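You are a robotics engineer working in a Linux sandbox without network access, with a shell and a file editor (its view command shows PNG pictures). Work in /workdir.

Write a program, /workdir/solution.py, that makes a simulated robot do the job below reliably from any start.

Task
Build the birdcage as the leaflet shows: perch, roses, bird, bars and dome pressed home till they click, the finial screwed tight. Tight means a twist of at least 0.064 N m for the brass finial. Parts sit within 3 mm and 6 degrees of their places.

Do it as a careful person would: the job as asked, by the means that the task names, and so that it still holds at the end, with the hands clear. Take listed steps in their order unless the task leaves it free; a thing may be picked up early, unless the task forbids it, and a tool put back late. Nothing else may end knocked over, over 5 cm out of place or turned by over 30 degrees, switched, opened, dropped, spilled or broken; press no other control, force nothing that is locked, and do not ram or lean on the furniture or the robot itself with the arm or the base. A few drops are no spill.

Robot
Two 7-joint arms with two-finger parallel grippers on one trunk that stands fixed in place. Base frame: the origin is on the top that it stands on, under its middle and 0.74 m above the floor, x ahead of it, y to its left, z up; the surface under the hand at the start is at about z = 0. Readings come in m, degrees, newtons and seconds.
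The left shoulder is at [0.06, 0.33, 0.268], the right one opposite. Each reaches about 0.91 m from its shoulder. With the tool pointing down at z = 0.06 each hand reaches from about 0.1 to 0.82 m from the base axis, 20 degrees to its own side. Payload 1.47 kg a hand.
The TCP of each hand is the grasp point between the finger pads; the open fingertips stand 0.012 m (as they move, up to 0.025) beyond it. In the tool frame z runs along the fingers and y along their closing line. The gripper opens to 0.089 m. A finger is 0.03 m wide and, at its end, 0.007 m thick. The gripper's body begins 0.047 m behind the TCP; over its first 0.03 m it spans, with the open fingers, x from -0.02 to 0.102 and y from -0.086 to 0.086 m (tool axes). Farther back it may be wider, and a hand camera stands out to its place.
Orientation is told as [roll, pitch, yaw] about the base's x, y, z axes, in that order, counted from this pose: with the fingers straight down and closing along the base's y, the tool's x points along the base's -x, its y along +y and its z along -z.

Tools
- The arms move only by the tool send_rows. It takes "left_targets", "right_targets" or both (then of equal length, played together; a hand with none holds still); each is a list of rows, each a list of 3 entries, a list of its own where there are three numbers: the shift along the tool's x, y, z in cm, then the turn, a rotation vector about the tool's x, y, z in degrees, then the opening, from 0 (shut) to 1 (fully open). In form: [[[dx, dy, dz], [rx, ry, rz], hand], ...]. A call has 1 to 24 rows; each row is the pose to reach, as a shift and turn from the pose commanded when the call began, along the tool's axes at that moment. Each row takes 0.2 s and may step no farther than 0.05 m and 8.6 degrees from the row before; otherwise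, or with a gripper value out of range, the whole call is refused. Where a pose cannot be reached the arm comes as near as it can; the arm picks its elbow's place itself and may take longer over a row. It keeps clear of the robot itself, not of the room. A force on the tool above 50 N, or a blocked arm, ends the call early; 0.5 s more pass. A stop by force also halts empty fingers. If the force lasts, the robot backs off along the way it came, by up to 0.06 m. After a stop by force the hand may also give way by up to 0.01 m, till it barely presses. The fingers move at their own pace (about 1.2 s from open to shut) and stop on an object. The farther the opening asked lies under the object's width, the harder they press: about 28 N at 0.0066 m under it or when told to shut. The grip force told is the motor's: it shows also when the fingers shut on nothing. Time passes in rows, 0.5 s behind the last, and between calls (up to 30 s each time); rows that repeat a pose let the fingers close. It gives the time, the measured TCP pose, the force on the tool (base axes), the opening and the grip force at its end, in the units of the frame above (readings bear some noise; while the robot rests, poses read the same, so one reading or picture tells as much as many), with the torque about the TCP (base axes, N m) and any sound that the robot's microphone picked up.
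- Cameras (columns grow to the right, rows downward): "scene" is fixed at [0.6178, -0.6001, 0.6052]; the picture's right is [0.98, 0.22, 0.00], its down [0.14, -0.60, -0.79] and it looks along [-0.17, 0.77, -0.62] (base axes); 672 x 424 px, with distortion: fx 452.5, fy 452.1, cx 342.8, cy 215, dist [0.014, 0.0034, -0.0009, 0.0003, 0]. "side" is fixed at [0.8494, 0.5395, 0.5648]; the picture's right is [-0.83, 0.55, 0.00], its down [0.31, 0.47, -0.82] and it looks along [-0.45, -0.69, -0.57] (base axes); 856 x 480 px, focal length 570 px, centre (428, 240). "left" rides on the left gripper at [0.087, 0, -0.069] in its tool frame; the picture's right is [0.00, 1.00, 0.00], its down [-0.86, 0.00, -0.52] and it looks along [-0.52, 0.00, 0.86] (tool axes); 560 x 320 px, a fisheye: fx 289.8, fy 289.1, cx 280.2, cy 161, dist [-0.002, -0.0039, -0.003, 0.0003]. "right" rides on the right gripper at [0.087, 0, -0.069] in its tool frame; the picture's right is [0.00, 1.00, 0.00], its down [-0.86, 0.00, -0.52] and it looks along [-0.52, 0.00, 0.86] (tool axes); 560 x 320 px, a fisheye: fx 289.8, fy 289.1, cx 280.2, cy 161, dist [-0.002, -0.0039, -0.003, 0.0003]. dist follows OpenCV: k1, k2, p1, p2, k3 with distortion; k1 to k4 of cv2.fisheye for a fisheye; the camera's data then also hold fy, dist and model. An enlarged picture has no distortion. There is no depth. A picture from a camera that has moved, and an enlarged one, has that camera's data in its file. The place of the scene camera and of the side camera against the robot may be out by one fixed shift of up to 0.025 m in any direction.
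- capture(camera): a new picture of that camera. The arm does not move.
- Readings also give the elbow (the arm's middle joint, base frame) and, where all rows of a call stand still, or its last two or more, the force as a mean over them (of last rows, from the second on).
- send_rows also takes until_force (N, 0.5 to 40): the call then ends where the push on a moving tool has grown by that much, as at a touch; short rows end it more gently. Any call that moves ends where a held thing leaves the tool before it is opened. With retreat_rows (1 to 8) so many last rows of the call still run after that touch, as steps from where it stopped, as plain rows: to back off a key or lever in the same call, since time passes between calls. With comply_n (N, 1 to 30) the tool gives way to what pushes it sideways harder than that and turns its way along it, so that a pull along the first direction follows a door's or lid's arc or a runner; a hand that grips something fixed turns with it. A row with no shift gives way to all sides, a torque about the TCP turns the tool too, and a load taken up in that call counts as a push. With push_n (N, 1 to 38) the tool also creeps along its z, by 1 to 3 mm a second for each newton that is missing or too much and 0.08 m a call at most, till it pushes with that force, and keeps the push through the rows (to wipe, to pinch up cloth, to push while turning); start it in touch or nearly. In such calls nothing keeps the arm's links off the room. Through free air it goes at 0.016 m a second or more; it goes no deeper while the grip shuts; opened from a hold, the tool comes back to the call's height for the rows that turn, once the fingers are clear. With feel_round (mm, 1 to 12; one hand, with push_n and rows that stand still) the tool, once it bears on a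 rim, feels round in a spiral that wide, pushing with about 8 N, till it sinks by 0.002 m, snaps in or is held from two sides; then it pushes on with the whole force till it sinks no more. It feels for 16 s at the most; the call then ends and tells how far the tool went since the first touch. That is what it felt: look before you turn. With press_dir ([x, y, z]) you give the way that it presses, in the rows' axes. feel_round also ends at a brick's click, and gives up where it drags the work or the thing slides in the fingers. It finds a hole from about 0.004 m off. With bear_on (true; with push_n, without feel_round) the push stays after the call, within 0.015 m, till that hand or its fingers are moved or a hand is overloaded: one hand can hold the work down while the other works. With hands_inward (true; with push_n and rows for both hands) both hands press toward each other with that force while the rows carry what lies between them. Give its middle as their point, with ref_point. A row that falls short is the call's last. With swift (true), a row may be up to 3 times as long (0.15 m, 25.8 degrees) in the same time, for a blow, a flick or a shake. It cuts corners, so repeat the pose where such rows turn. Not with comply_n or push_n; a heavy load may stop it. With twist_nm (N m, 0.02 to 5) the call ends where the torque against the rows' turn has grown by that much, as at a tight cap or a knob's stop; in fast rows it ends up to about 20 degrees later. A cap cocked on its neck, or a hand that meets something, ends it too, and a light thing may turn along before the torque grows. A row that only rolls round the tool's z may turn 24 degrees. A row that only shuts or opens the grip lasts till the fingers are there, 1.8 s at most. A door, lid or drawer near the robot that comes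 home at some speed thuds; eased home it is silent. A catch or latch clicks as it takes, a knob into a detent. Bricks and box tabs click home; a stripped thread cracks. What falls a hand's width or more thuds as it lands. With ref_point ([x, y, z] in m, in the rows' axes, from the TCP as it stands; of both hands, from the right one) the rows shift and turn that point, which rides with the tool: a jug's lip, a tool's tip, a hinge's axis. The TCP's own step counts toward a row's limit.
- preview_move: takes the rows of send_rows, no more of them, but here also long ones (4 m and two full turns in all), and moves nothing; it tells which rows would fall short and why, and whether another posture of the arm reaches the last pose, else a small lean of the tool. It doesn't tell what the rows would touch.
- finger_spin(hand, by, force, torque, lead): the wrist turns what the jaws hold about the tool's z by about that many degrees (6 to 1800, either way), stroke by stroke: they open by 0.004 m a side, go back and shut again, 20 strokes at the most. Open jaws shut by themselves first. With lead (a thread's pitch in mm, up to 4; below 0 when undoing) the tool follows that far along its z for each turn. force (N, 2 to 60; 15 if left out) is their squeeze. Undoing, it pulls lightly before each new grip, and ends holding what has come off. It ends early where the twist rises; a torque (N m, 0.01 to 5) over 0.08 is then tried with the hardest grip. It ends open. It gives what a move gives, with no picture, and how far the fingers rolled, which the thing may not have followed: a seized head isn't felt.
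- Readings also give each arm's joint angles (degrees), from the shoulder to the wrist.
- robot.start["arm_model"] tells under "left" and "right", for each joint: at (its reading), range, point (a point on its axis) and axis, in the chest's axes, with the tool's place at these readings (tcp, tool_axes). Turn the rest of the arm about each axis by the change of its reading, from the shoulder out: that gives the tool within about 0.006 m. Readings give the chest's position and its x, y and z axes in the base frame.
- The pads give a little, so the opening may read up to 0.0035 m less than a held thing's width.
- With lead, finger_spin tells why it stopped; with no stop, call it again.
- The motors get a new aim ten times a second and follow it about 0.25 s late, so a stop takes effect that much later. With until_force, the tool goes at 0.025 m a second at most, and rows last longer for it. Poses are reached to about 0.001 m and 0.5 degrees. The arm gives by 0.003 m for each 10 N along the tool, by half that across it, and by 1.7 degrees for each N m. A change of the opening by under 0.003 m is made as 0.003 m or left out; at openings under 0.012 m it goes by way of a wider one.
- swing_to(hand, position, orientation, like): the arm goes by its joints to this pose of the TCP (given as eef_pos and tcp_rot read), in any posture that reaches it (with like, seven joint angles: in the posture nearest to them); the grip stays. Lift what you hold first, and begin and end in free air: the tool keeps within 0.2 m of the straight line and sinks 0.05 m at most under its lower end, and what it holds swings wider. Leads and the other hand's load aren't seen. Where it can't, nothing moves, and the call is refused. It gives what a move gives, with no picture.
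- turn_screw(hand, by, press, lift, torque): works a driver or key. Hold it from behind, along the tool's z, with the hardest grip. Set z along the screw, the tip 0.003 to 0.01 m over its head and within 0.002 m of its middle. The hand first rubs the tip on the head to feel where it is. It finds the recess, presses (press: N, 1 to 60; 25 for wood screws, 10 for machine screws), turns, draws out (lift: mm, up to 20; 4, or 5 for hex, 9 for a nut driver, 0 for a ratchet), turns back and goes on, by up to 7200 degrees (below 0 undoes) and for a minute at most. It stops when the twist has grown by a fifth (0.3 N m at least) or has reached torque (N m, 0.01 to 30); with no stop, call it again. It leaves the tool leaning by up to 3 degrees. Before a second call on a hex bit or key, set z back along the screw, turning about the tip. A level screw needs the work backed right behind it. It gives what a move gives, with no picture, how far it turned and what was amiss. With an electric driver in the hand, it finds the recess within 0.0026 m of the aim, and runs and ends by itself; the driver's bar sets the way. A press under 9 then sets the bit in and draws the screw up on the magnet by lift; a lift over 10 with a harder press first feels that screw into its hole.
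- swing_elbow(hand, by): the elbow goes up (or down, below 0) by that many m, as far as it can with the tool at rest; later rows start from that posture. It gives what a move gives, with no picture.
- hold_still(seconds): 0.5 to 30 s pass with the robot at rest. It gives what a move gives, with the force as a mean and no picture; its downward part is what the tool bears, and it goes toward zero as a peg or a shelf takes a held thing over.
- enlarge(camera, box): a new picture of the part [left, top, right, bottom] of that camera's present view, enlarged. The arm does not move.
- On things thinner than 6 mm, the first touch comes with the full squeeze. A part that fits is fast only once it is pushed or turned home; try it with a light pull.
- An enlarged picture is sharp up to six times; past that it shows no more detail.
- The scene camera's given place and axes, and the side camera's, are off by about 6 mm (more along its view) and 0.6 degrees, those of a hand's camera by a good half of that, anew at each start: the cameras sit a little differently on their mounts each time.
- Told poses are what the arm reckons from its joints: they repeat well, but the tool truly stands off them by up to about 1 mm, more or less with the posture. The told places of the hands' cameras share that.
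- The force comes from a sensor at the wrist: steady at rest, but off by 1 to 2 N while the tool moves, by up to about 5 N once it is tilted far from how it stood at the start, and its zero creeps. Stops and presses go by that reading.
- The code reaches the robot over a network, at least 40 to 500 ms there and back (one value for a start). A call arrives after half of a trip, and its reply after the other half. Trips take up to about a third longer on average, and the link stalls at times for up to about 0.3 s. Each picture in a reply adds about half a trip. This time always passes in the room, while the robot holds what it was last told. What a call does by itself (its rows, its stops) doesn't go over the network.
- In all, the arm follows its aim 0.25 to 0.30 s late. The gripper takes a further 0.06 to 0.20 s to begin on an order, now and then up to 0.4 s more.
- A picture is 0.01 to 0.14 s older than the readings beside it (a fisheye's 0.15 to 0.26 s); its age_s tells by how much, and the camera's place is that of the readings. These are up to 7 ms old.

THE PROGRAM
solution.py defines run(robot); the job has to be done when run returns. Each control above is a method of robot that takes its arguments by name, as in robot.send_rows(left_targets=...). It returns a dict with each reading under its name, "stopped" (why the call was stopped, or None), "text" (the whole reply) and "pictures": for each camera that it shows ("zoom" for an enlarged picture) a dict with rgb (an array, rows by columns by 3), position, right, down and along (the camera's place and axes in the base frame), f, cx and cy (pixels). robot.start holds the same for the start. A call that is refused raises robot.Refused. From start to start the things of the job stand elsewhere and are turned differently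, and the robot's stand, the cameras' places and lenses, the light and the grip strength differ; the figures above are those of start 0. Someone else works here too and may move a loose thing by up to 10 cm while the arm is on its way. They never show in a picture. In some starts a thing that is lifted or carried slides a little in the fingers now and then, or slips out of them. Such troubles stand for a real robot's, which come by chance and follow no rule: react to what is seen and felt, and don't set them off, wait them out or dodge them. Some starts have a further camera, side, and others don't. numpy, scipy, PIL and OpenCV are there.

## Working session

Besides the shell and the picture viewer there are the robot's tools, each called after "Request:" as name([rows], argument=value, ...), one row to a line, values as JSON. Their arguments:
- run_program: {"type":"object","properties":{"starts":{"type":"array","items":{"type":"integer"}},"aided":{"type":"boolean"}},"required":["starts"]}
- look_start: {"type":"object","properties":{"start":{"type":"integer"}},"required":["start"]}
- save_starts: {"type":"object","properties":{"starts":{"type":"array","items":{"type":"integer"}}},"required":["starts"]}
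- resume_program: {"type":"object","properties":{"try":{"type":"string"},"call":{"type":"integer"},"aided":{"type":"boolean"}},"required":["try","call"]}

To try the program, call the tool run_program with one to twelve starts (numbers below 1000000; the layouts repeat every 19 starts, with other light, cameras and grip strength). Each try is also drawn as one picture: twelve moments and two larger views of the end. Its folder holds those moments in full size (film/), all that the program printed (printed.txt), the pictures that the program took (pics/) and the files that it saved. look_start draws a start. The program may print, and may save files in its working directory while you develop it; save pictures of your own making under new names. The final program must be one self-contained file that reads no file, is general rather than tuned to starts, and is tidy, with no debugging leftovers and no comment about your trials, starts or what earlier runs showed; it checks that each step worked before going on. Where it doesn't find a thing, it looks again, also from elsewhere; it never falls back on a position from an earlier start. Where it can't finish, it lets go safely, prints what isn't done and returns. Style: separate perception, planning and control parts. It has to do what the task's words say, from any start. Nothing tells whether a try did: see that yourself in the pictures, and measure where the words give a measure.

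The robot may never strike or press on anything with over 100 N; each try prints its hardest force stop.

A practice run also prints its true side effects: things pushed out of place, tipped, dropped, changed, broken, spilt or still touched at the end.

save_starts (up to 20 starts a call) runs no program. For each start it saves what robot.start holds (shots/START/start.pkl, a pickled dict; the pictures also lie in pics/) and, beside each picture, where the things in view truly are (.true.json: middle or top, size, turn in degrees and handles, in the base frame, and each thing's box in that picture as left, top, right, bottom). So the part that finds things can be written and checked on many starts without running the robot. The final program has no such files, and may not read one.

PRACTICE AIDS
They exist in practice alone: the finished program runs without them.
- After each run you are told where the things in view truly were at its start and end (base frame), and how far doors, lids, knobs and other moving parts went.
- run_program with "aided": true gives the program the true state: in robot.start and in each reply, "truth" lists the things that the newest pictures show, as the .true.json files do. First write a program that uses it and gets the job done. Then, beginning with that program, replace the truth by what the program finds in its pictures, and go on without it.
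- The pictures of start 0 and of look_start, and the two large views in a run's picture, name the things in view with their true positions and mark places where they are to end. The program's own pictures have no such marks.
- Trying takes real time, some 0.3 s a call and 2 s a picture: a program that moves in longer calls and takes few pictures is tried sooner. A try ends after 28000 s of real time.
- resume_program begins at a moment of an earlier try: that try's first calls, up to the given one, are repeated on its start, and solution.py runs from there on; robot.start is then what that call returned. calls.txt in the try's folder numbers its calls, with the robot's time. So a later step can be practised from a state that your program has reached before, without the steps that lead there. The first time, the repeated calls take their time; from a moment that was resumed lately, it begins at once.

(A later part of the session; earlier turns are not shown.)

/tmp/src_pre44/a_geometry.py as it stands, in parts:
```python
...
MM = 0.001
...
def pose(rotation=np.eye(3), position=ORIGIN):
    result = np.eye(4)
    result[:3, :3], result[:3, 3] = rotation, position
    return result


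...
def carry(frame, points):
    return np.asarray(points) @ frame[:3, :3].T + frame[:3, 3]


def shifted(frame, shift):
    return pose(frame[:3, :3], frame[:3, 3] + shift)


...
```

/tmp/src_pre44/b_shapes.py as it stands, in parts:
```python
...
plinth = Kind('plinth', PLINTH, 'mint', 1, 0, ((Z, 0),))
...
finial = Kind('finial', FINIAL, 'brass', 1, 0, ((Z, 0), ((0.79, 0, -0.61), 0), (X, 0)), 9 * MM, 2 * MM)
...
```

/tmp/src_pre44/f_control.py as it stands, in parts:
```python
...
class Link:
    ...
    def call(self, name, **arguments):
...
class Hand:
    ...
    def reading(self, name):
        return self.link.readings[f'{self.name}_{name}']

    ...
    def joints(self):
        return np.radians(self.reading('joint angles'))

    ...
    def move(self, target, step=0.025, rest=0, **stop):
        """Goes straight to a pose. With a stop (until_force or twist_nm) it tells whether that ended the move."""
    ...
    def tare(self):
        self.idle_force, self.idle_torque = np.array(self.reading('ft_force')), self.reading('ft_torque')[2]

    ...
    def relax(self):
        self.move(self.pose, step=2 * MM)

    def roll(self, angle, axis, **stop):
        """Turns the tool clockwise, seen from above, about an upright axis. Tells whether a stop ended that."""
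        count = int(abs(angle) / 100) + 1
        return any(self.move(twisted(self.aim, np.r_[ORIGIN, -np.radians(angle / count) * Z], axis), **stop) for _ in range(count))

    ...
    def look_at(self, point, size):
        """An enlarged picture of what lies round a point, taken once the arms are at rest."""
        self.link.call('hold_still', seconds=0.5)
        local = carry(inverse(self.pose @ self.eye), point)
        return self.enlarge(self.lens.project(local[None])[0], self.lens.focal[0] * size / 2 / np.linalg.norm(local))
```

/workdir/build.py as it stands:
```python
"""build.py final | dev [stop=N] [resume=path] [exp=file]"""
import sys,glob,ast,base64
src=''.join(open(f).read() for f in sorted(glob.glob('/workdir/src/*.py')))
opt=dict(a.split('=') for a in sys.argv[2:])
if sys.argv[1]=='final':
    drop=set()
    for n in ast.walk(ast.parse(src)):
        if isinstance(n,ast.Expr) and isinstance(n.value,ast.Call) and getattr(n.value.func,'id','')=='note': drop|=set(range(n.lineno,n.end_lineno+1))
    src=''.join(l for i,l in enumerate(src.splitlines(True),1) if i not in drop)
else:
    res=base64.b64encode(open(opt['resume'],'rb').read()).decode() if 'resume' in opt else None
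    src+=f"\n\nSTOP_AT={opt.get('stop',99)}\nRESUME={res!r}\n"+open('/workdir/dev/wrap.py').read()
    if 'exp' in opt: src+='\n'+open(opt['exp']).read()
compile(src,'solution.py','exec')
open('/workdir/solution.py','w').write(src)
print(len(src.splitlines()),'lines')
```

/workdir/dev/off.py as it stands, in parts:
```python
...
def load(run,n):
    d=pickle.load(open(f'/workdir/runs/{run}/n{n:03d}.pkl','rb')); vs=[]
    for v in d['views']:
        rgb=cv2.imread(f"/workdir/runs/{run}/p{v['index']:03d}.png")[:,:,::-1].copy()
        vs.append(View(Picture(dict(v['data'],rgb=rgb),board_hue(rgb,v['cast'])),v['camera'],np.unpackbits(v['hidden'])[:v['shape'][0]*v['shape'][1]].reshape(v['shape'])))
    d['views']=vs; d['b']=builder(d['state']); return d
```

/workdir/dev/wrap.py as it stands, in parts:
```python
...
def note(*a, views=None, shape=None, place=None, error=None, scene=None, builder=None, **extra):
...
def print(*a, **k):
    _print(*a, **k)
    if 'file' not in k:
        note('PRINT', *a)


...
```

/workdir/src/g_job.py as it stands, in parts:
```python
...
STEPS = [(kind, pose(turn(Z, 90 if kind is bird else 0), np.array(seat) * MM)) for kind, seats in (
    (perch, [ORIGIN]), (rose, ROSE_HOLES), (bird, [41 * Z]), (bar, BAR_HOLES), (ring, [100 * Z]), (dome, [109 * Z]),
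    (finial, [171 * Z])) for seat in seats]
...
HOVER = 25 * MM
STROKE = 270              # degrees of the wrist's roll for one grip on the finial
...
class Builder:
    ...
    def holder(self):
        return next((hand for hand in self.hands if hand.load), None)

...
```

```bash
cd /workdir; W=170 ./L 047_start150 726 1130 | grep -vE " grasp|ready|step|tighten" | awk '{ if ($4=="press") {n++; last=$0; next} if (last!="") {print last; last=""} print}' | cut -c1-140 | head -90; grep -E "^        (ring|dome|plinth) " runs/047_start150/log.txt
```

```text
 731 1186.7 1 inspect ring True 0.455 [ 0.4756 -0.2038 0.0242] [ 0.0004 -0.0042 1. ] [001]
 731 1186.7 2 pick right 1 True [ 0.5109 -0.1676 0.0458] [-0.0004 0.0042 -1. ] 0.0318
 735 1193.1 2 inspect ring True 0.455 [ 0.4763 -0.2055 0.023 ] [ 0.0031 -0.0022 1. ] [002]
 739 1200.2 2 withdrawal [ 0.14 -0.1 45. ] 0
 748 1215.4 5 handover 0.5157092 [ 0.8448 0.8633 -0.3572 0.5965 -0.0761 -0.8883] [003]
 756 1227.5 5 gauge ring 0.66929775 [-1.05 1.47 1.58 -0.55 -0.48 -0.87] [0. 0. 0. 0. 0. 0.] [004]
 764 1246.2 7 sight 0.72236365 [-0.5798 -0.5039 -0.6867 -0.2283 0.0822 -0.697 ] [005]
 766 1251.6 7 peck [0. 0. 0.] 6.716 [ 0.2 -0.2 -0.2] [-0.09 -0.17 3.22]
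 774 1260.1 7 press [ 0.5 -0.3 8.7] [-0.2 0.1 -2.3 -0.01 -0.3 -0. ]
 775 1261.3 7 pressed False [-0.2457 0.0544 0.9839]
 781 1273.8 8 inspect dome True 0.6659 [0.4523 0.1505 0.0525] [ 0.0001 -0.0007 1. ] [006]
 781 1273.8 8 pick left 0 True [0.4523 0.1505 0.0964] [-0.0001 0.0007 -1. ] 0.034
 785 1279.7 8 inspect dome True 0.6659 [0.4531 0.1508 0.0505] [-0.0001 0.0022 1. ] [007]
 789 1287.3 8 withdrawal [-0.01 0.1 45. ] 0
 790 1288.9 8 send_rows stopped in row 5 (left hand): the held thing left the tool; the commanded pose is now the measured one [] 
 790 1288.9 8 
 790 1288.9 8 PRINT The dome slipped out of the fingers.
 823 1314.9 16 survey [008]
 828 1328.8 16 inspect dome True 0.6752 [0.453 0.1514 0.0516] [0.0068 0.0047 1. ] [009]
 828 1328.8 16 pick left 0 True [0.4533 0.1516 0.0956] [-0.0068 -0.0047 -1. ] 0.034
 832 1333.2 17 inspect dome True 0.6752 [0.4529 0.1513 0.051 ] [0.0041 0.0062 1. ] [010]
 836 1340.5 17 withdrawal [ 0.18 0.28 45. ] 0
 839 1343.4 18 gauge dome 0.70939696 [-0.0535 0.2732 0.3358 -0.0181 -0.0381 -0.1864] [0. 0. 0. 0. 0. 0.] [011]
 847 1359.1 19 sight 0.9715079 [-0.5291 0.868 -0.2039 -0.0351 0.0006 -0.3373] [012]
 849 1363.9 19 peck [0. 0. 0.] 5.843 [0. 0. 1.1] [ 0.15 -0.1 1.16]
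 851 1365.0 20 gauge dome 0.63040423 [ 0.0723 -0.1006 0.2512 -0.0835 0.0455 0.2152] [0. 0. 0. 0. 0. 0.] [013]
 874 1390.4 20 press [-0.6 1. 30.5] [ 0. 0.3 -3.7 -0.2 -0.2 0. ]
 875 1393.3 20 pressed False [-0.12 0.21 -2.44]
 876 1396.3 20 
 876 1396.3 20 PRINT The dome did not go home.
 914 1437.7 30 survey [014]
 918 1454.2 31 inspect ring True 0.4706 [ 0.3773 -0. 0.1332] [-0.0016 0.001 1. ] [015]
 918 1454.2 32 pick right 3 True [ 0.3771 -0.0506 0.156 ] [ 0.0016 -0.001 -1. ] 0.0318
 922 1464.8 32 inspect ring True 0.4706 [0.3759 0.0003 0.1321] [-0.0147 -0.0139 0.9998] [016]
 926 1472.1 32 withdrawal [-0.66 -0.63 44.99] 0
 935 1490.2 35 handover 0.5077219 [ 0.58 1.06 -0.27 1.39 0.57 -1.1 ] [017]
 943 1502.0 36 gauge ring 0.63869387 [-0.94 1.44 2.02 -0.41 -0.39 -0.91] [0. 0. 0. 0. 0. 0.] [018]
 951 1515.9 38 sight 0.74735165 [-1.44 1.87 -1.04 0.02 0.04 1.9 ] [019]
 953 1521.3 38 peck [0. 0. 0.] 6.344 [-0.1 0.1 0. ] [-0.24 -0.18 3.54]
 961 1529.7 38 press [ 0.5 -0.2 8.3] [ 0. 0.2 -2.5 -0.14 -0.14 0. ]
 962 1531.2 38 pressed False [-0.32 -0.03 1.36]
 968 1540.6 39 inspect dome True 0.5256 [0.5293 0.2803 0.0514] [0.0068 0.0017 1. ] [020]
 968 1540.6 39 pick left 0 True [0.5296 0.2804 0.0954] [-0.0068 -0.0017 -1. ] 0.034
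 972 1548.8 40 inspect dome False 0.5256 [0.5293 0.2803 0.0514] [0.0068 0.0017 1. ] [021]
 972 1548.8 40 
 972 1548.8 40 PRINT The dome is not where it was seen.
1005 1576.0 47 survey [022]
1010 1589.0 48 inspect dome True 0.6787 [0.4808 0.237 0.0515] [0.0076 0.005 1. ] [023]
1010 1589.0 48 pick left 0 True [0.4811 0.2372 0.0954] [-0.0076 -0.005 -1. ] 0.034
1014 1593.6 48 inspect dome True 0.6787 [0.4806 0.237 0.0517] [0.0064 0.0055 1. ] [024]
1018 1600.6 48 withdrawal [ 0.29 0.25 45. ] 0
1021 1603.4 49 gauge dome 0.71124095 [-0.31 0.01 1.26 -0.19 -0.06 0.2 ] [0. 0. 0. 0. 0. 0.] [025]
1028 1616.8 50 sight 0.9771833 [ 0.85 -2.7 0.15 -0.01 -0. -0.05] [026]
1030 1621.8 50 peck [0. 0. 0.] 1.612 [ 0. -0.2 1.3] [0.14 0.04 5.39]
1033 1626.4 50 peck [0. 0. 0.] 1.712 [-0.2 0.2 1.2] [ 0.23 -0.15 5.29]
1036 1631.1 50 peck [0.6 0. 0. ] 1.412 [-0.3 0.4 1.7] [ 0.39 -0.3 5.59]
1039 1635.5 50 peck [-0.6 0. 0. ] 1.512 [-0.1 0.4 1.4] [-0.36 -0.4 5.49]
1042 1640.2 50 peck [0.3 0.5196 0. ] 1.712 [ 0.1 -0.2 1.3] [0.34 0.1 5.29]
1045 1644.8 50 peck [-0.3 -0.5196 0. ] 1.512 [-0.2 0.1 1.3] [-0.31 -0.4 5.49]
1048 1649.6 50 peck [-0.3 0.5196 0. ] 1.612 [-0.1 0.4 1.5] [-0.27 0.45 5.39]
1051 1654.1 50 peck [ 0.3 -0.5196 0. ] 1.312 [ 0.1 -0.2 1.2] [ 0.43 -0.55 5.69]
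1054 1658.6 50 peck [1.3 0. 0. ] 1.512 [-0.5 0.3 1.4] [1.19 0.14 5.49]
1057 1663.3 51 peck [-1.3 0. 0. ] 1.612 [-0.3 0.1 1.2] [-0.86 -0.4 5.39]
1060 1667.8 51 peck [0.65 1.13 0. ] 1.512 [-0.4 0.3 1.4] [0.39 1.04 5.49]
1063 1672.3 51 peck [-0.65 -1.13 0. ] 1.412 [-0.5 0.6 1.4] [-0.67 -0.85 5.59]
1066 1677.0 51 peck [-0.65 1.13 0. ] 1.512 [-0.2 0.3 1.1] [-0.27 0.85 5.49]
1069 1681.6 51 peck [ 0.65 -1.13 0. ] 1.512 [-0.3 0.4 1.2] [ 0.49 -0.56 5.49]
1071 1683.3 51 
1071 1683.3 51 PRINT The dome did not find its seat.
1102 1710.3 55 survey [027]
1104 1714.6 56 gauge dome 0.64812225 [ 0.51 0.32 3.19 -0.15 0.83 0.04] [0. 0. 0. 0. 0. 0.] [028]
1111 1726.9 57 sight 0.97032714 [ 0.579 -0.3275 0.1826 0.0111 0.03 -0.1055] [029]
1113 1731.7 57 peck [0. 0. 0.] 4.827 [0. 0.6 3.9] [-0.11 -0.07 2.17]
1115 1732.8 58 gauge dome 0.54065925 [ 0.2526 -0.2779 0.0196 0.423 -0.1877 -0.1039] [0. 0. 0. 0. 0. 0.] [030]
1129 1748.8 58 press [ 0.1 -0.3 22. ] [ 0. -0.1 -0.5 0.1 0.0021 0.001 ]
1130 1749.8 58 send_rows None ['heard: snap'] 
        plinth 0.88 [378.2  -1.   19.5] [ 0. -0.  1.]
        ring 0.00 [378.2  -1.  132.5] [ 0. -0.  1.]
        dome 0.76 [453.5 151.2  50.3] [ 0.   -0.01  1.  ]
        plinth 0.71 [377.6  -1.   19.5] [ 0. -0.  1.]
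        ring 0.56 [378.3  -0.1 133.5] [-0.01  0.    1.  ]
        dome 0.58 [530.3 280.2  50.3] [ 0.   -0.01  1.  ]
        plinth 0.76 [375.4   3.8  19.5] [-0.  0.  1.]
        ring 0.00 [375.4   3.8 132.5] [-0.  0.  1.]
        dome 0.78 [481.2 237.   51. ] [ 0. -0.  1.]
        plinth 0.69 [375.8   0.9  19.5] [0. 0. 1.]
        ring 0.00 [375.8   0.9 132.5] [0. 0. 1.]
        plinth 0.42 [386.1  -4.8  19.5] [-0.  0.  1.]
        ring 0.00 [386.1  -4.8 132.5] [-0.  0.  1.]
        dome 0.00 [386.1  -4.8 169. ] [-0.  0.  1.]
        plinth 0.89 [387.1  -6.3  19.5] [-0.  0.  1.]
        ring 0.00 [387.1  -6.3 132.5] [-0.  0.  1.]
        dome 0.00 [387.1  -6.3 169. ] [-0.  0.  1.]
        plinth 0.86 [387.4  -7.3  19.5] [-0.  0.  1.]
        ring 0.00 [387.4  -7.3 132.5] [-0.  0.  1.]
        dome 0.00 [387.4  -7.3 169. ] [-0.  0.  1.]
        plinth 0.77 [385.5  -5.   19.5] [-0.  0.  1.]
        ring 0.00 [385.5  -5.  132.5] [-0.  0.  1.]
        dome 0.00 [385.5  -5.  169. ] [-0.  0.  1.]
        plinth 0.88 [386.7  -6.9  19.5] [-0.  0.  1.]
        ring 0.00 [386.7  -6.9 132.5] [-0.  0.  1.]
        dome 0.00 [386.7  -6.9 169. ] [-0.  0.  1.]
        plinth 0.87 [387.5  -7.5  19.5] [-0.  0.  1.]
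        ring 0.00 [387.5  -7.5 132.5] [-0.  0.  1.]
        dome 0.00 [387.5  -7.5 169. ] [-0.  0.  1.]
```

View /workdir/runs/047_start150/film.png

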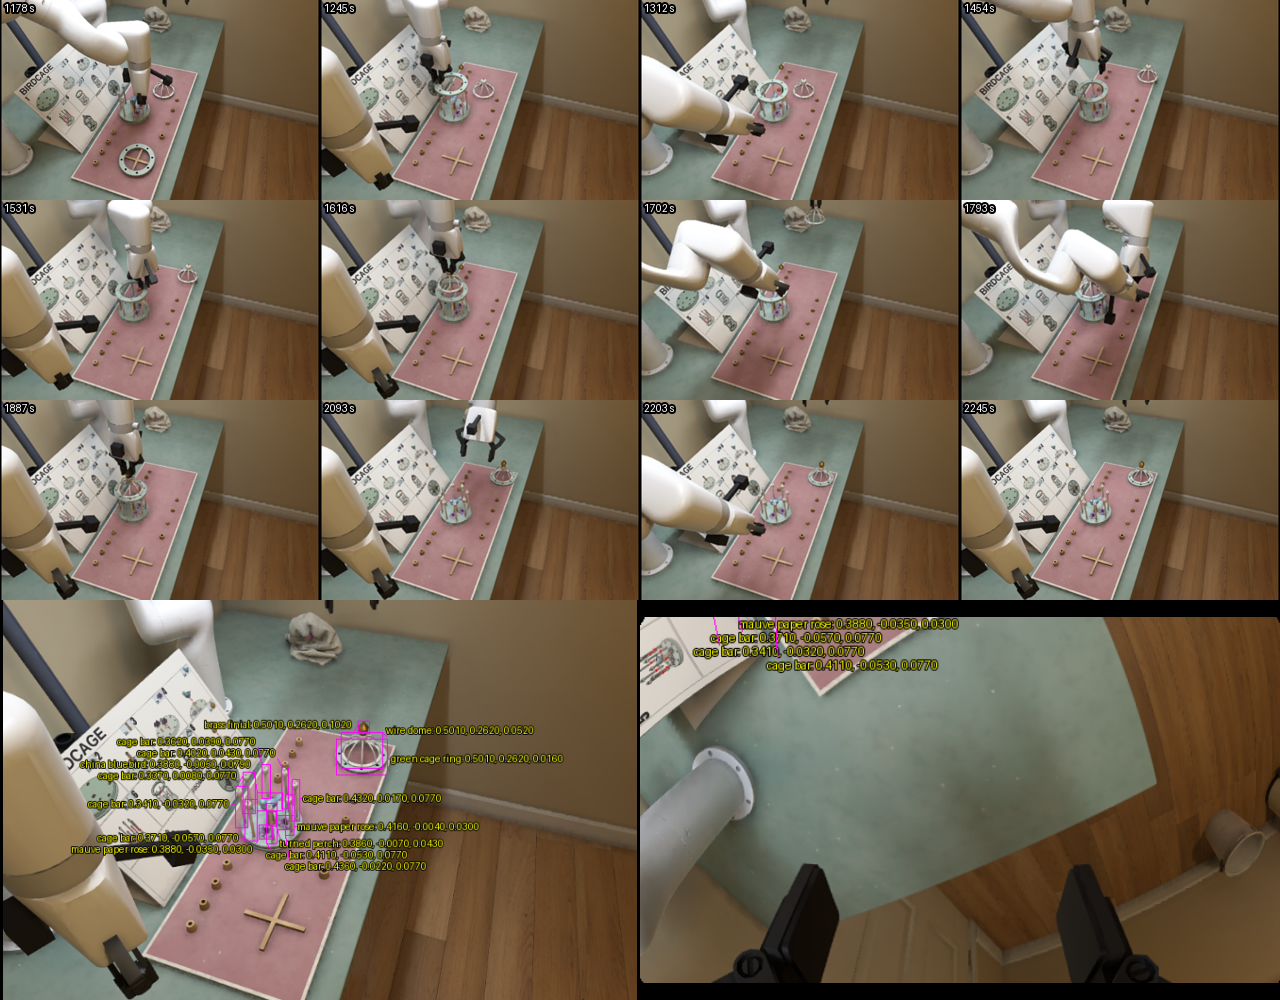

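```bash
cd /workdir; W=170 ./L 047_start150 1130 1330 | grep -vE "ready|step|tighten" | cut -c1-140 | head -50; cat /tmp/fuzz1.txt | grep -A12 CRASH | head -40; wc -l /tmp/fuzz1.txt; for r in runs/042_start*; do grep -E "peck|stroke 1 " $r/log.txt | tail -2 | tr -s ' ' | cut -c1-110; done
```

```text
1130 1749.8 58 send_rows None ['heard: snap'] 
1130 1749.8 58 press [-0.3 0.6 22.8] [ 0.2 0.1 -1.4 0.1 0. 0. ]
1131 1752.3 58 pressed True [0.0238 0.5318 0.8727]
1137 1761.2 59 inspect finial True 0.623 [0.2951 0.2747 0.0248] [ 0.0003 -0.0023 1. ] [031]
1137 1761.2 60 pick left 1 True [0.2951 0.2747 0.0402] [-0.0003 0.0023 -1. ] 0.036
1141 1767.3 60 inspect finial True 0.623 [0.2953 0.2749 0.0245] [ 0.0011 -0.0012 1. ] [032]
1145 1773.9 60 grasp 0 0.0233 27.9 [ 0. -0.2 0.7]
1145 1773.9 60 withdrawal [ 0.05 -0.06 45. ] 0
1159 1796.8 61 gauge finial 0.96638227 [ 0.49 -0.21 -0.47 -0.29 1.12 -0.06] [-0.5828 -0.0512 -0.0665 -0.0051 -0.0204 0.0062] [033]
1167 1810.0 63 sight 0.617631 [ 0.2147 0.2861 0.286 -0.0612 -0.0376 0.412 ] [034]
1173 1827.9 63 peck [0. 0. 0.] 0.7784 [-0.3 0.3 1. ] [ 0.36 -0.34 8.22]
1176 1832.4 63 peck [0. 0. 0.] 0.7784 [-0.4 0.5 1.4] [ 0.26 -0.64 8.22]
1179 1836.8 63 peck [0.6 0. 0. ] 0.8784 [-0.7 0.6 2. ] [-0.07 -0.81 8.12]
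1182 1841.3 64 peck [-0.6 0. 0. ] 0.6784 [-0.5 0.4 2. ] [-0.71 -0.81 8.32]
1185 1845.8 64 peck [0.3 0.5196 0. ] 0.5784 [-0.3 0.2 1.7] [-0.57 -0.61 8.42]
1188 1850.2 64 peck [-0.3 -0.5196 0. ] 0.7784 [-0.8 0.3 1.8] [-1.17 -1.01 8.22]
1191 1854.7 64 peck [-0.3 0.5196 0. ] 0.7784 [-0.3 0.5 2. ] [-1.17 -0.81 8.22]
1194 1859.2 64 peck [ 0.3 -0.5196 0. ] 0.7784 [-0.5 0.4 1.9] [-1.27 -1.11 8.22]
1197 1863.7 64 peck [1.3 0. 0. ] 0.5784 [-0.3 0.4 1.7] [-0.57 -1.21 8.42]
1200 1868.3 64 peck [-1.3 0. 0. ] 0.8784 [-0.9 0.4 1.6] [-3.21 -1.21 8.12]
1203 1872.9 64 peck [0.65 1.13 0. ] 0.7784 [0.1 0.7 1.8] [-1.97 -0.01 8.22]
1206 1877.3 64 peck [-0.65 -1.13 0. ] 0.6784 [-0.6 0.5 1.7] [-3.77 -1.81 8.32]
1209 1881.8 64 peck [-0.65 1.13 0. ] 0.6784 [-0.4 0. 1.7] [-3.98 -0.37 8.32]
1212 1886.2 64 peck [ 0.65 -1.13 0. ] 0.5784 [-0.3 0.3 1.4] [-3.37 -1.91 8.42]
1214 1887.9 64 
1214 1887.9 64 PRINT The finial did not find its seat.
1228 1912.9 65 gauge finial 0.46798307 [-1.05 -0.04 -1.72 -0.04 -6.88 -0.01] [-0.0302 -0.1905 0.0065 0.007 -0.0011 0.0003] [035]
1236 1925.7 67 sight 0.10234078 [-5.35 -6.01 -0.48 0.03 0.05 17.05] [036]
1236 1925.7 67 
1236 1925.7 67 PRINT The cage is not where it was seen.
1267 1953.2 70 
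1267 1953.2 70 PRINT The plinth is not to be seen.
1304 1992.2 77 survey [037]
1309 2013.7 85 inspect finial True 0.3484 [0.5374 0.2997 0.0197] [-0.7249 0.3317 -0.6037] [038]
1309 2013.7 88 pick left 19 False [0.5517 0.2935 0.0429] [-0.1325 0.0396 -0.9904] 0.036
1313 2022.8 88 inspect finial False 0.3484 [0.5374 0.2997 0.0197] [-0.7249 0.3317 -0.6037] [039]
1313 2022.8 88 
1313 2022.8 88 PRINT The finial is not where it was seen.
81 /tmp/fuzz1.txt
 832 1413.3 98 peck [0. 0. 0.] 3.384 [-1.2 0.8 5.6] [ 0.51 -0.44 5.61]
 836 1426.2 98 stroke 1 False [ 1.1 -0.3 5.3] [ 0.09 -0.06 4.32] -136.5
 882 1518.0 131 peck [0. 0. 0.] 4.041 [-1.2 -0.9 4.1] [0.46 0.52 4.96]
 886 1530.7 131 stroke 1 False [-1.5 -0.1 7.3] [1.88 1.07 3.96] 134.2
 924 1408.0 115 peck [0. 0. 0.] 3.281 [-1.2 1.4 5.8] [ 0.04 -0.2 5.72]
 928 1420.2 115 stroke 1 False [-0.4 1.7 7.1] [-0.32 -1.03 4.72] -134.6
 826 1287.9 99 peck [0. 0. 0.] 2.826 [-1.7 -2.3 5.6] [0.23 0.1 6.17]
 830 1299.6 99 stroke 1 False [-1.5 -1. 6.3] [0.72 0.83 5.07] 134.8
 982 1846.4 139 peck [0. 0. 0.] 2.943 [-2.3 1.3 6.2] [ 0.11 -0.54 6.06]
 986 1860.0 139 stroke 1 False [-1. 0.7 7.9] [ 0.96 -0.8 5.06] -125.5
 855 1382.8 108 peck [-0.6 0. 0. ] 2.099 [-0.2 0.4 2.1] [-0.24 -1.19 6.9 ]
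 859 1398.2 108 stroke 1 False [ 2.2 -1.5 6.2] [ 0.76 -3.79 6.2 ] -134.9
 818 1449.8 90 peck [0. 0. 0.] 3.305 [-1.4 1.4 5.8] [ 0.33 -0.5 5.7 ]
 822 1462.4 90 stroke 1 False [-0.1 0.8 6.7] [ 0.47 -0.62 4.7 ] -135.8
1402 2736.5 629 peck [0. 0. 0.] 2.496 [-0.8 0.8 4.8] [ 0. -0.16 6.51]
1406 2749.3 629 stroke 1 False [0. 0.7 6.7] [-2.79 -1.7 5.1 ] -127.8
1015 1976.6 147 peck [0. 0. 0.] 3.21 [-1.8 1.4 5.8] [ 0.6 -0.21 5.79]
1019 1990.9 147 stroke 1 False [-0.4 -0.2 6.8] [ 1.19 -0.71 4.99] -135.3
 893 1488.7 119 peck [0. 0. 0.] 3.715 [-0.9 1.1 4.8] [-0.09 -0.39 5.28]
 897 1500.9 119 stroke 1 False [-0.3 1.1 6.5] [ 0.16 -1.55 4.29] -134.7
1165 2066.5 324 peck [0. 0. 0.] 2.944 [-1.5 1.1 5.8] [ 0.13 -0.34 6.06]
1169 2079.4 325 stroke 1 False [-0.9 0.6 6.7] [ 0.36 -0.59 4.96] -136.3
 996 1778.0 179 peck [0. 0. 0.] 3.088 [-1. 1.6 5.6] [-0.13 -0.32 5.91]
1000 1790.4 179 stroke 1 False [-0.7 0.7 6.2] [-0.09 -0.31 4.71] -135.7
```

```bash
cd /workdir; python3 - <<'EOF'
import glob,re,numpy as np
rows=[]
for f in sorted(glob.glob('runs/0[2-4]*_start*/log.txt')):
    L=open(f).read().splitlines(); 
    idx=[i for i,l in enumerate(L) if 'gauge finial' in l]
    if not idx: continue
    pe=[];s1=None
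    for l in L[idx[0]:]:
        m=re.search(r'peck \[.*?\] (\S+) \[(.*?)\] \[(.*?)\]',l)
        if m: pe.append((float(m[1]),float(m[2].split()[2]),float(m[3].split()[2])))
        m=re.search(r'stroke 1 \w+ \[(.*?)\] \[(.*?)\]',l)
        if m: s1=(float(m[1].split()[2]),float(m[2].split()[2])); break
    n=len([l for l in L if re.search(r' stroke \d',l)])
    if pe: rows.append((f.split('/')[1],pe,s1,n))
print(len(rows))
print('first depths',np.sort([r[1][0][0] for r in rows]).round(1))
print('sink',np.sort([r[1][-1][2]-r[2][1] for r in rows if r[2]]).round(1))
for r in rows:
    if len(r[1])>1 or r[1][0][0]<2.3: print(r[0],[p[:2] for p in r[1][:5]],r[2],r[3])
EOF
W=170 ./L 042_start150 830 930 | cut -c1-130 | grep -v grasp | head -30
```

```text
43
first depths [0.1 0.8 1.9 2.3 2.5 2.6 2.6 2.6 2.8 2.9 2.9 3.  3.  3.1 3.1 3.1 3.1 3.1
 3.1 3.1 3.2 3.2 3.2 3.2 3.3 3.3 3.3 3.3 3.3 3.4 3.4 3.5 3.5 3.5 3.6 3.7
 3.7 3.7 3.7 4.  4.2 4.2 5.5]
sink [0.6 0.7 0.8 0.8 0.8 0.9 0.9 0.9 0.9 1.  1.  1.  1.  1.  1.  1.  1.  1.
 1.  1.1 1.1 1.1 1.1 1.1 1.1 1.1 1.1 1.1 1.1 1.1 1.2 1.2 1.2 1.2 1.3 1.3
 1.4 1.4 1.4 1.6]
024_start10 [(0.09101, 1.0)] None 0
042_start150 [(1.899, 1.0), (1.999, 2.1), (1.999, 1.8), (2.099, 2.1)] (6.2, 6.2) 8
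047_start150 [(0.7784, 1.0), (0.7784, 1.4), (0.8784, 2.0), (0.6784, 2.0), (0.5784, 1.7)] None 0
 834 1341.7 105 gauge finial 0.9518585 [ 0.1549 -0.2557 -0.1568 0.3906 0.2447 -0.2917] [-0.529 -0.0165 -0.2978 -0.0081 -0.0186 0.0
 842 1360.4 108 sight 0.58034354 [ 0.3609 0.3047 0.3979 0.0972 -0.0963 -0.4357] [068]
 842 1360.4 108 ready
 846 1368.8 108 peck [0. 0. 0.] 1.899 [-0.3 0.6 1. ] [ 0.5 -0.49 7.1 ]
 849 1373.5 108 peck [0. 0. 0.] 1.999 [0. 0.6 2.1] [ 0.5 -0.79 7. ]
 852 1378.1 108 peck [0.6 0. 0. ] 1.999 [-0.1 0.6 1.8] [ 0.4 -0.79 7. ]
 855 1382.8 108 peck [-0.6 0. 0. ] 2.099 [-0.2 0.4 2.1] [-0.24 -1.19 6.9 ]
 859 1398.2 108 stroke 1 False [ 2.2 -1.5 6.2] [ 0.76 -3.79 6.2 ] -134.9
 870 1427.7 108 stroke 2 False [0.1 0.2 5.3] [-0.24 -3.39 6.5 ] -134.7
 881 1456.1 108 stroke 3 False [-0.4 0.6 6.4] [-0.34 -3.49 5.3 ] -134.7
 892 1484.0 108 stroke 4 False [-2.3 0.5 7. ] [-0.54 -3.69 4.9 ] -135.1
 903 1513.4 108 stroke 5 False [-0.8 0.7 7. ] [-0.74 -3.29 3.8 ] -134.9
 914 1541.5 108 stroke 6 False [-0.7 0.7 6.8] [-0.44 -3.99 3.2 ] -134.9
 925 1570.2 108 stroke 7 False [-2.2 -0.3 7.4] [-0.74 -3.49 3.2 ] -135.1
```

```bash
cd /workdir; cat > dev/x4.py <<'EOF'
def experiment(b):
    hand = b.holder(); kind, seat = STEPS[len(b.scene.built)]
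    goal = (b.scene.plinth.place @ seat)[:3, 3]
    tool = shifted(hand.aim, goal - carry(hand.aim, hand.load.place[:3, 3]))
    hand.move(shifted(tool, (finial.peg + HOVER) * Z))
    hand.roll(-STROKE / 2 - hand.arm.roll_sense * np.degrees(hand.joints[6]), goal)
    tool = shifted(hand.aim, -(finial.peg + HOVER) * Z)
    def weigh(tag):
        b.link.call('hold_still', seconds=1.0)
        note(tag, hand.reading('ft_force'), (hand.pose - tool)[:3, 3] / MM, hand.reading('ft_torque'))
    for off in (5, 3.5, 2.5, 1.5, 0):
        note('OFFSET', off)
        at = shifted(tool, off * MM * Y); axis = goal + off * MM * Y
        hand.move(shifted(at, 15 * MM * Z)); weigh('free'); hand.tare()
        hand.move(shifted(at, 2.5 * MM * Z), step=MM, until_force=7); weigh('touch')
        start = pose(hand.aim[:3, :3], hand.pose[:3, 3])
        hand.move(shifted(start, -5 * MM * Z), step=2 * MM); weigh('pressed')
        for k in range(3):
            hand.roll(90, axis); note('  rolled', hand.push, (hand.pose - tool)[:3, 3] / MM)
        weigh('rolled')
        hand.roll(-270, axis); weigh('back')
        hand.relax(); hand.move(shifted(hand.aim, 5 * MM * Z), step=2 * MM); weigh('lifted')
        hand.look_at(goal, 0.15)
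    hand.move(shifted(hand.aim, -5 * MM * Z), step=2 * MM); 
    hand.move(shifted(hand.aim, 1.5 * MM * Z), step=2 * MM); hand.roll(-33, axis); weigh('undone')
    hand.move(shifted(hand.aim, 25 * MM * Z), step=2 * MM); weigh('lifted')
EOF
python3 build.py dev resume=runs/042_start150/state_0842.pkl exp=dev/x4.py
```

```text
2462 lines
```

Request:
resume_program(try="042_start150", call=842)

```text
start 150: the program ran to its end; ended at 1583 s after 103 calls; force stops 0; side effects: bc finial is still touched; picture: runs/048_start150/film.png
truly, at the start (base frame, m): green cage ring middle [0.475, -0.205, 0.024], turned 90.0 degrees; turned perch middle [0.513, 0.001, 0.019], turned 148.0 degrees; china bluebird middle [0.537, -0.046, 0.021], turned -174.0 degrees; mauve paper rose middle [0.525, 0.054, 0.026], turned 90.0 degrees; mauve paper rose middle [0.55, 0.136, 0.022], turned 57.0 degrees; cage bar middle [0.345, -0.125, 0.076], turned 90.0 degrees; cage bar middle [0.345, -0.17, 0.076], turned 90.0 degrees; cage bar middle [0.345, -0.215, 0.076], turned 90.0 degrees; cage bar middle [0.345, -0.26, 0.076], turned 90.0 degrees; cage bar middle [0.345, 0.125, 0.076], turned 90.0 degrees; cage bar middle [0.345, 0.17, 0.076], turned 90.0 degrees; cage bar middle [0.345, 0.215, 0.076], turned 90.0 degrees; cage bar middle [0.345, 0.26, 0.076], turned 90.0 degrees; wire dome middle [0.453, 0.151, 0.05], turned 162.0 degrees; brass finial middle [0.295, 0.275, 0.025], turned 79.0 degrees; birdcage leaflet middle [0.178, -0.027, 0.133], turned 90.0 degrees
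truly, at the end (base frame, m): green cage ring middle [0.381, -0.001, 0.159], turned 151.0 degrees; turned perch middle [0.381, -0.001, 0.043], turned -58.0 degrees; china bluebird middle [0.382, -0.004, 0.079], turned -76.0 degrees; mauve paper rose middle [0.367, -0.027, 0.03], turned 30.0 degrees; mauve paper rose middle [0.357, 0.014, 0.03], turned 162.0 degrees; cage bar middle [0.35, 0.041, 0.077], turned -163.0 degrees; cage bar middle [0.388, 0.051, 0.077], turned -58.0 degrees; cage bar middle [0.413, -0.042, 0.077], turned 168.0 degrees; cage bar middle [0.33, 0.006, 0.077], turned -86.0 degrees; cage bar middle [0.422, 0.031, 0.077], turned -81.0 degrees; cage bar middle [0.34, -0.032, 0.077], turned 86.0 degrees; cage bar middle [0.374, -0.052, 0.077], turned 109.0 degrees; cage bar middle [0.433, -0.008, 0.077], turned -106.0 degrees; wire dome middle [0.381, -0.001, 0.196], turned -165.0 degrees; brass finial middle [0.381, -0.001, 0.245], turned -131.0 degrees; green cage plinth middle [0.381, -0.001, 0.02], turned -75.0 degrees
built 14 time 1583 cpu 2 MB 194
```

```bash
cd /workdir; W=170 ./L 048_start150 | cut -c1-130 | awk '{$2="";$3=""; print}'
```

```text
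0   limits (-1, -1) (-1, -1) (-1, -1) 4.12.0
844   OFFSET 5
846   free [-0.1, -0.4, -0.5] [ 0.61 4.76 15. ] [0.07, -0.02, 0.01]
848   touch [0.2, -0.2, -0.1] [0.71 4.66 9.1 ] [0.05, 0.02, 0.0]
850   pressed [-1.9, 1.8, 7.9] [1.41 3.86 9.1 ] [0.11, 0.07, -0.01]
851   rolled [ 1.9 -1. 6.7] [1.21 3.66 9.1 ]
852   rolled [ 1.4 -1.1 6.7] [1.01 4.46 9.2 ]
853   rolled [ 1.1 -1.6 6.7] [2.11 4.86 9.3 ]
854   rolled [0.6, -1.2, 6.4] [1.91 4.86 9.3 ] [-0.01, -0.06, 0.0]
858   back [0.3, -0.3, 3.5] [0.91 4.26 5.9 ] [0.06, 0.03, -0.08]
861   lifted [-0.3, -0.1, -1.6] [ 0.41 4.06 10.6 ] [0.05, -0.05, 0.0]
863   OFFSET 3.5
865   free [0.1, 0.0, -1.8] [ 0.01 3.56 14.6 ] [0.01, 0.0, -0.01]
867   touch [-1.3, 1.3, 4.8] [0.61 3.36 6.1 ] [0.1, 0.06, -0.03]
869   pressed [-2.5, 2.1, 8.0] [0.91 2.96 6.1 ] [0.16, 0.08, -0.01]
870   rolled [-1. 3. 10.] [0.61 3.66 6. ]
871   rolled [1.6 2. 7.8] [1.81 3.86 5.8 ]
872   rolled [ 1.2 -2.3 6.6] [1.51 2.86 5.3 ]
873   rolled [1.6, -1.8, 4.7] [1.21 2.76 5.3 ] [-0.02, 0.03, 0.01]
877   back [-1.0, -0.5, 5.4] [1.71 1.76 5.3 ] [-0.02, 0.03, -0.01]
880   lifted [-0.2, -0.4, -0.6] [ 1.61 1.26 10.3 ] [0.07, -0.04, 0.0]
882   OFFSET 2.5
884   free [0.1, -0.1, -0.6] [ 0.11 2.16 14.3 ] [0.02, 0.01, -0.01]
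886   touch [-1.2, 0.8, 5.4] [0.81 2.26 5.5 ] [0.12, 0.07, 0.01]
888   pressed [-2.2, 1.9, 8.7] [1.11 1.96 5.5 ] [0.14, 0.11, -0.01]
889   rolled [-1.3 3.5 9.2] [0.71 2.76 5.4 ]
890   rolled [1.3 1.4 7.2] [1.31 2.96 4.9 ]
891   rolled [ 1.7 -1.8 5.5] [1.81 2.56 4.7 ]
892   rolled [2.0, -1.4, 4.9] [1.61 2.66 4.7 ] [-0.07, 0.0, 0.0]
896   back [0.0, -1.5, 7.0] [1.31 0.76 5. ] [-0.02, 0.04, 0.0]
899   lifted [-0.3, -0.3, -0.6] [1.11 1.06 9.7 ] [0.04, -0.05, -0.01]
901   OFFSET 1.5
903   free [-0.1, -0.3, -0.8] [-0.19 1.36 14.5 ] [0.05, -0.03, 0.0]
905   touch [-1.7, 1.1, 5.2] [0.31 1.26 5.1 ] [0.12, -0.04, 0.0]
907   pressed [-2.5, 1.8, 8.7] [0.71 0.86 5.1 ] [0.16, 0.02, 0.01]
908   rolled [-2.3 3.3 10.1] [0.51 1.66 5. ]
909   rolled [1.1 2.5 7.3] [1.61 2.06 4.8 ]
910   rolled [ 1.8 -0.7 6.2] [1.61 1.36 4.1 ]
911   rolled [1.4, -0.6, 5.5] [2.11 1.16 4. ] [0.0, -0.08, 0.0]
915   back [-0.5, -1.4, 7.3] [ 1.01 -0.34 4.6 ] [0.0, 0.02, 0.0]
918   lifted [-0.2, -0.4, -0.9] [ 1.11 -0.24 9.7 ] [0.06, -0.05, 0.0]
920   OFFSET 0
922   free [-0.1, -0.3, -0.5] [-0.09 -0.34 14.6 ] [0.04, -0.02, 0.0]
924   touch [-0.5, 0.6, 3.6] [ 0.81 -0.34 4.6 ] [0.05, 0.03, -0.02]
926   pressed [-1.9, 1.8, 8.9] [ 1.21 -0.74 4.6 ] [0.13, 0.13, -0.01]
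927   rolled [-0.8 3.5 9.7] [ 0.81 -0.24 4.4 ]
928   rolled [1.7 1.6 8.4] [2.11 1.06 4. ]
929   rolled [ 1.9 -0.8 6. ] [ 2.51 -0.34 3.8 ]
930   rolled [1.6, -1.4, 5.9] [ 2.41 -0.14 3.8 ] [-0.04, 0.0, 0.01]
934   back [0.1, -1.6, 7.5] [ 1.31 -1.94 4.2 ] [0.04, 0.03, 0.0]
937   lifted [0.2, -0.4, -0.7] [ 1.81 -1.44 9.1 ] [0.05, 0.01, 0.0]
943   undone [0.2, -0.2, -1.2] [ 2.01 -0.74 4.9 ] [0.06, -0.04, -0.02]
945   lifted [-0.1, -0.2, -1.6] [ 2.61 -0.84 30.7 ] [0.02, -0.02, -0.01]
945   PRINT built 14 time 1583 cpu 2 MB 194
```

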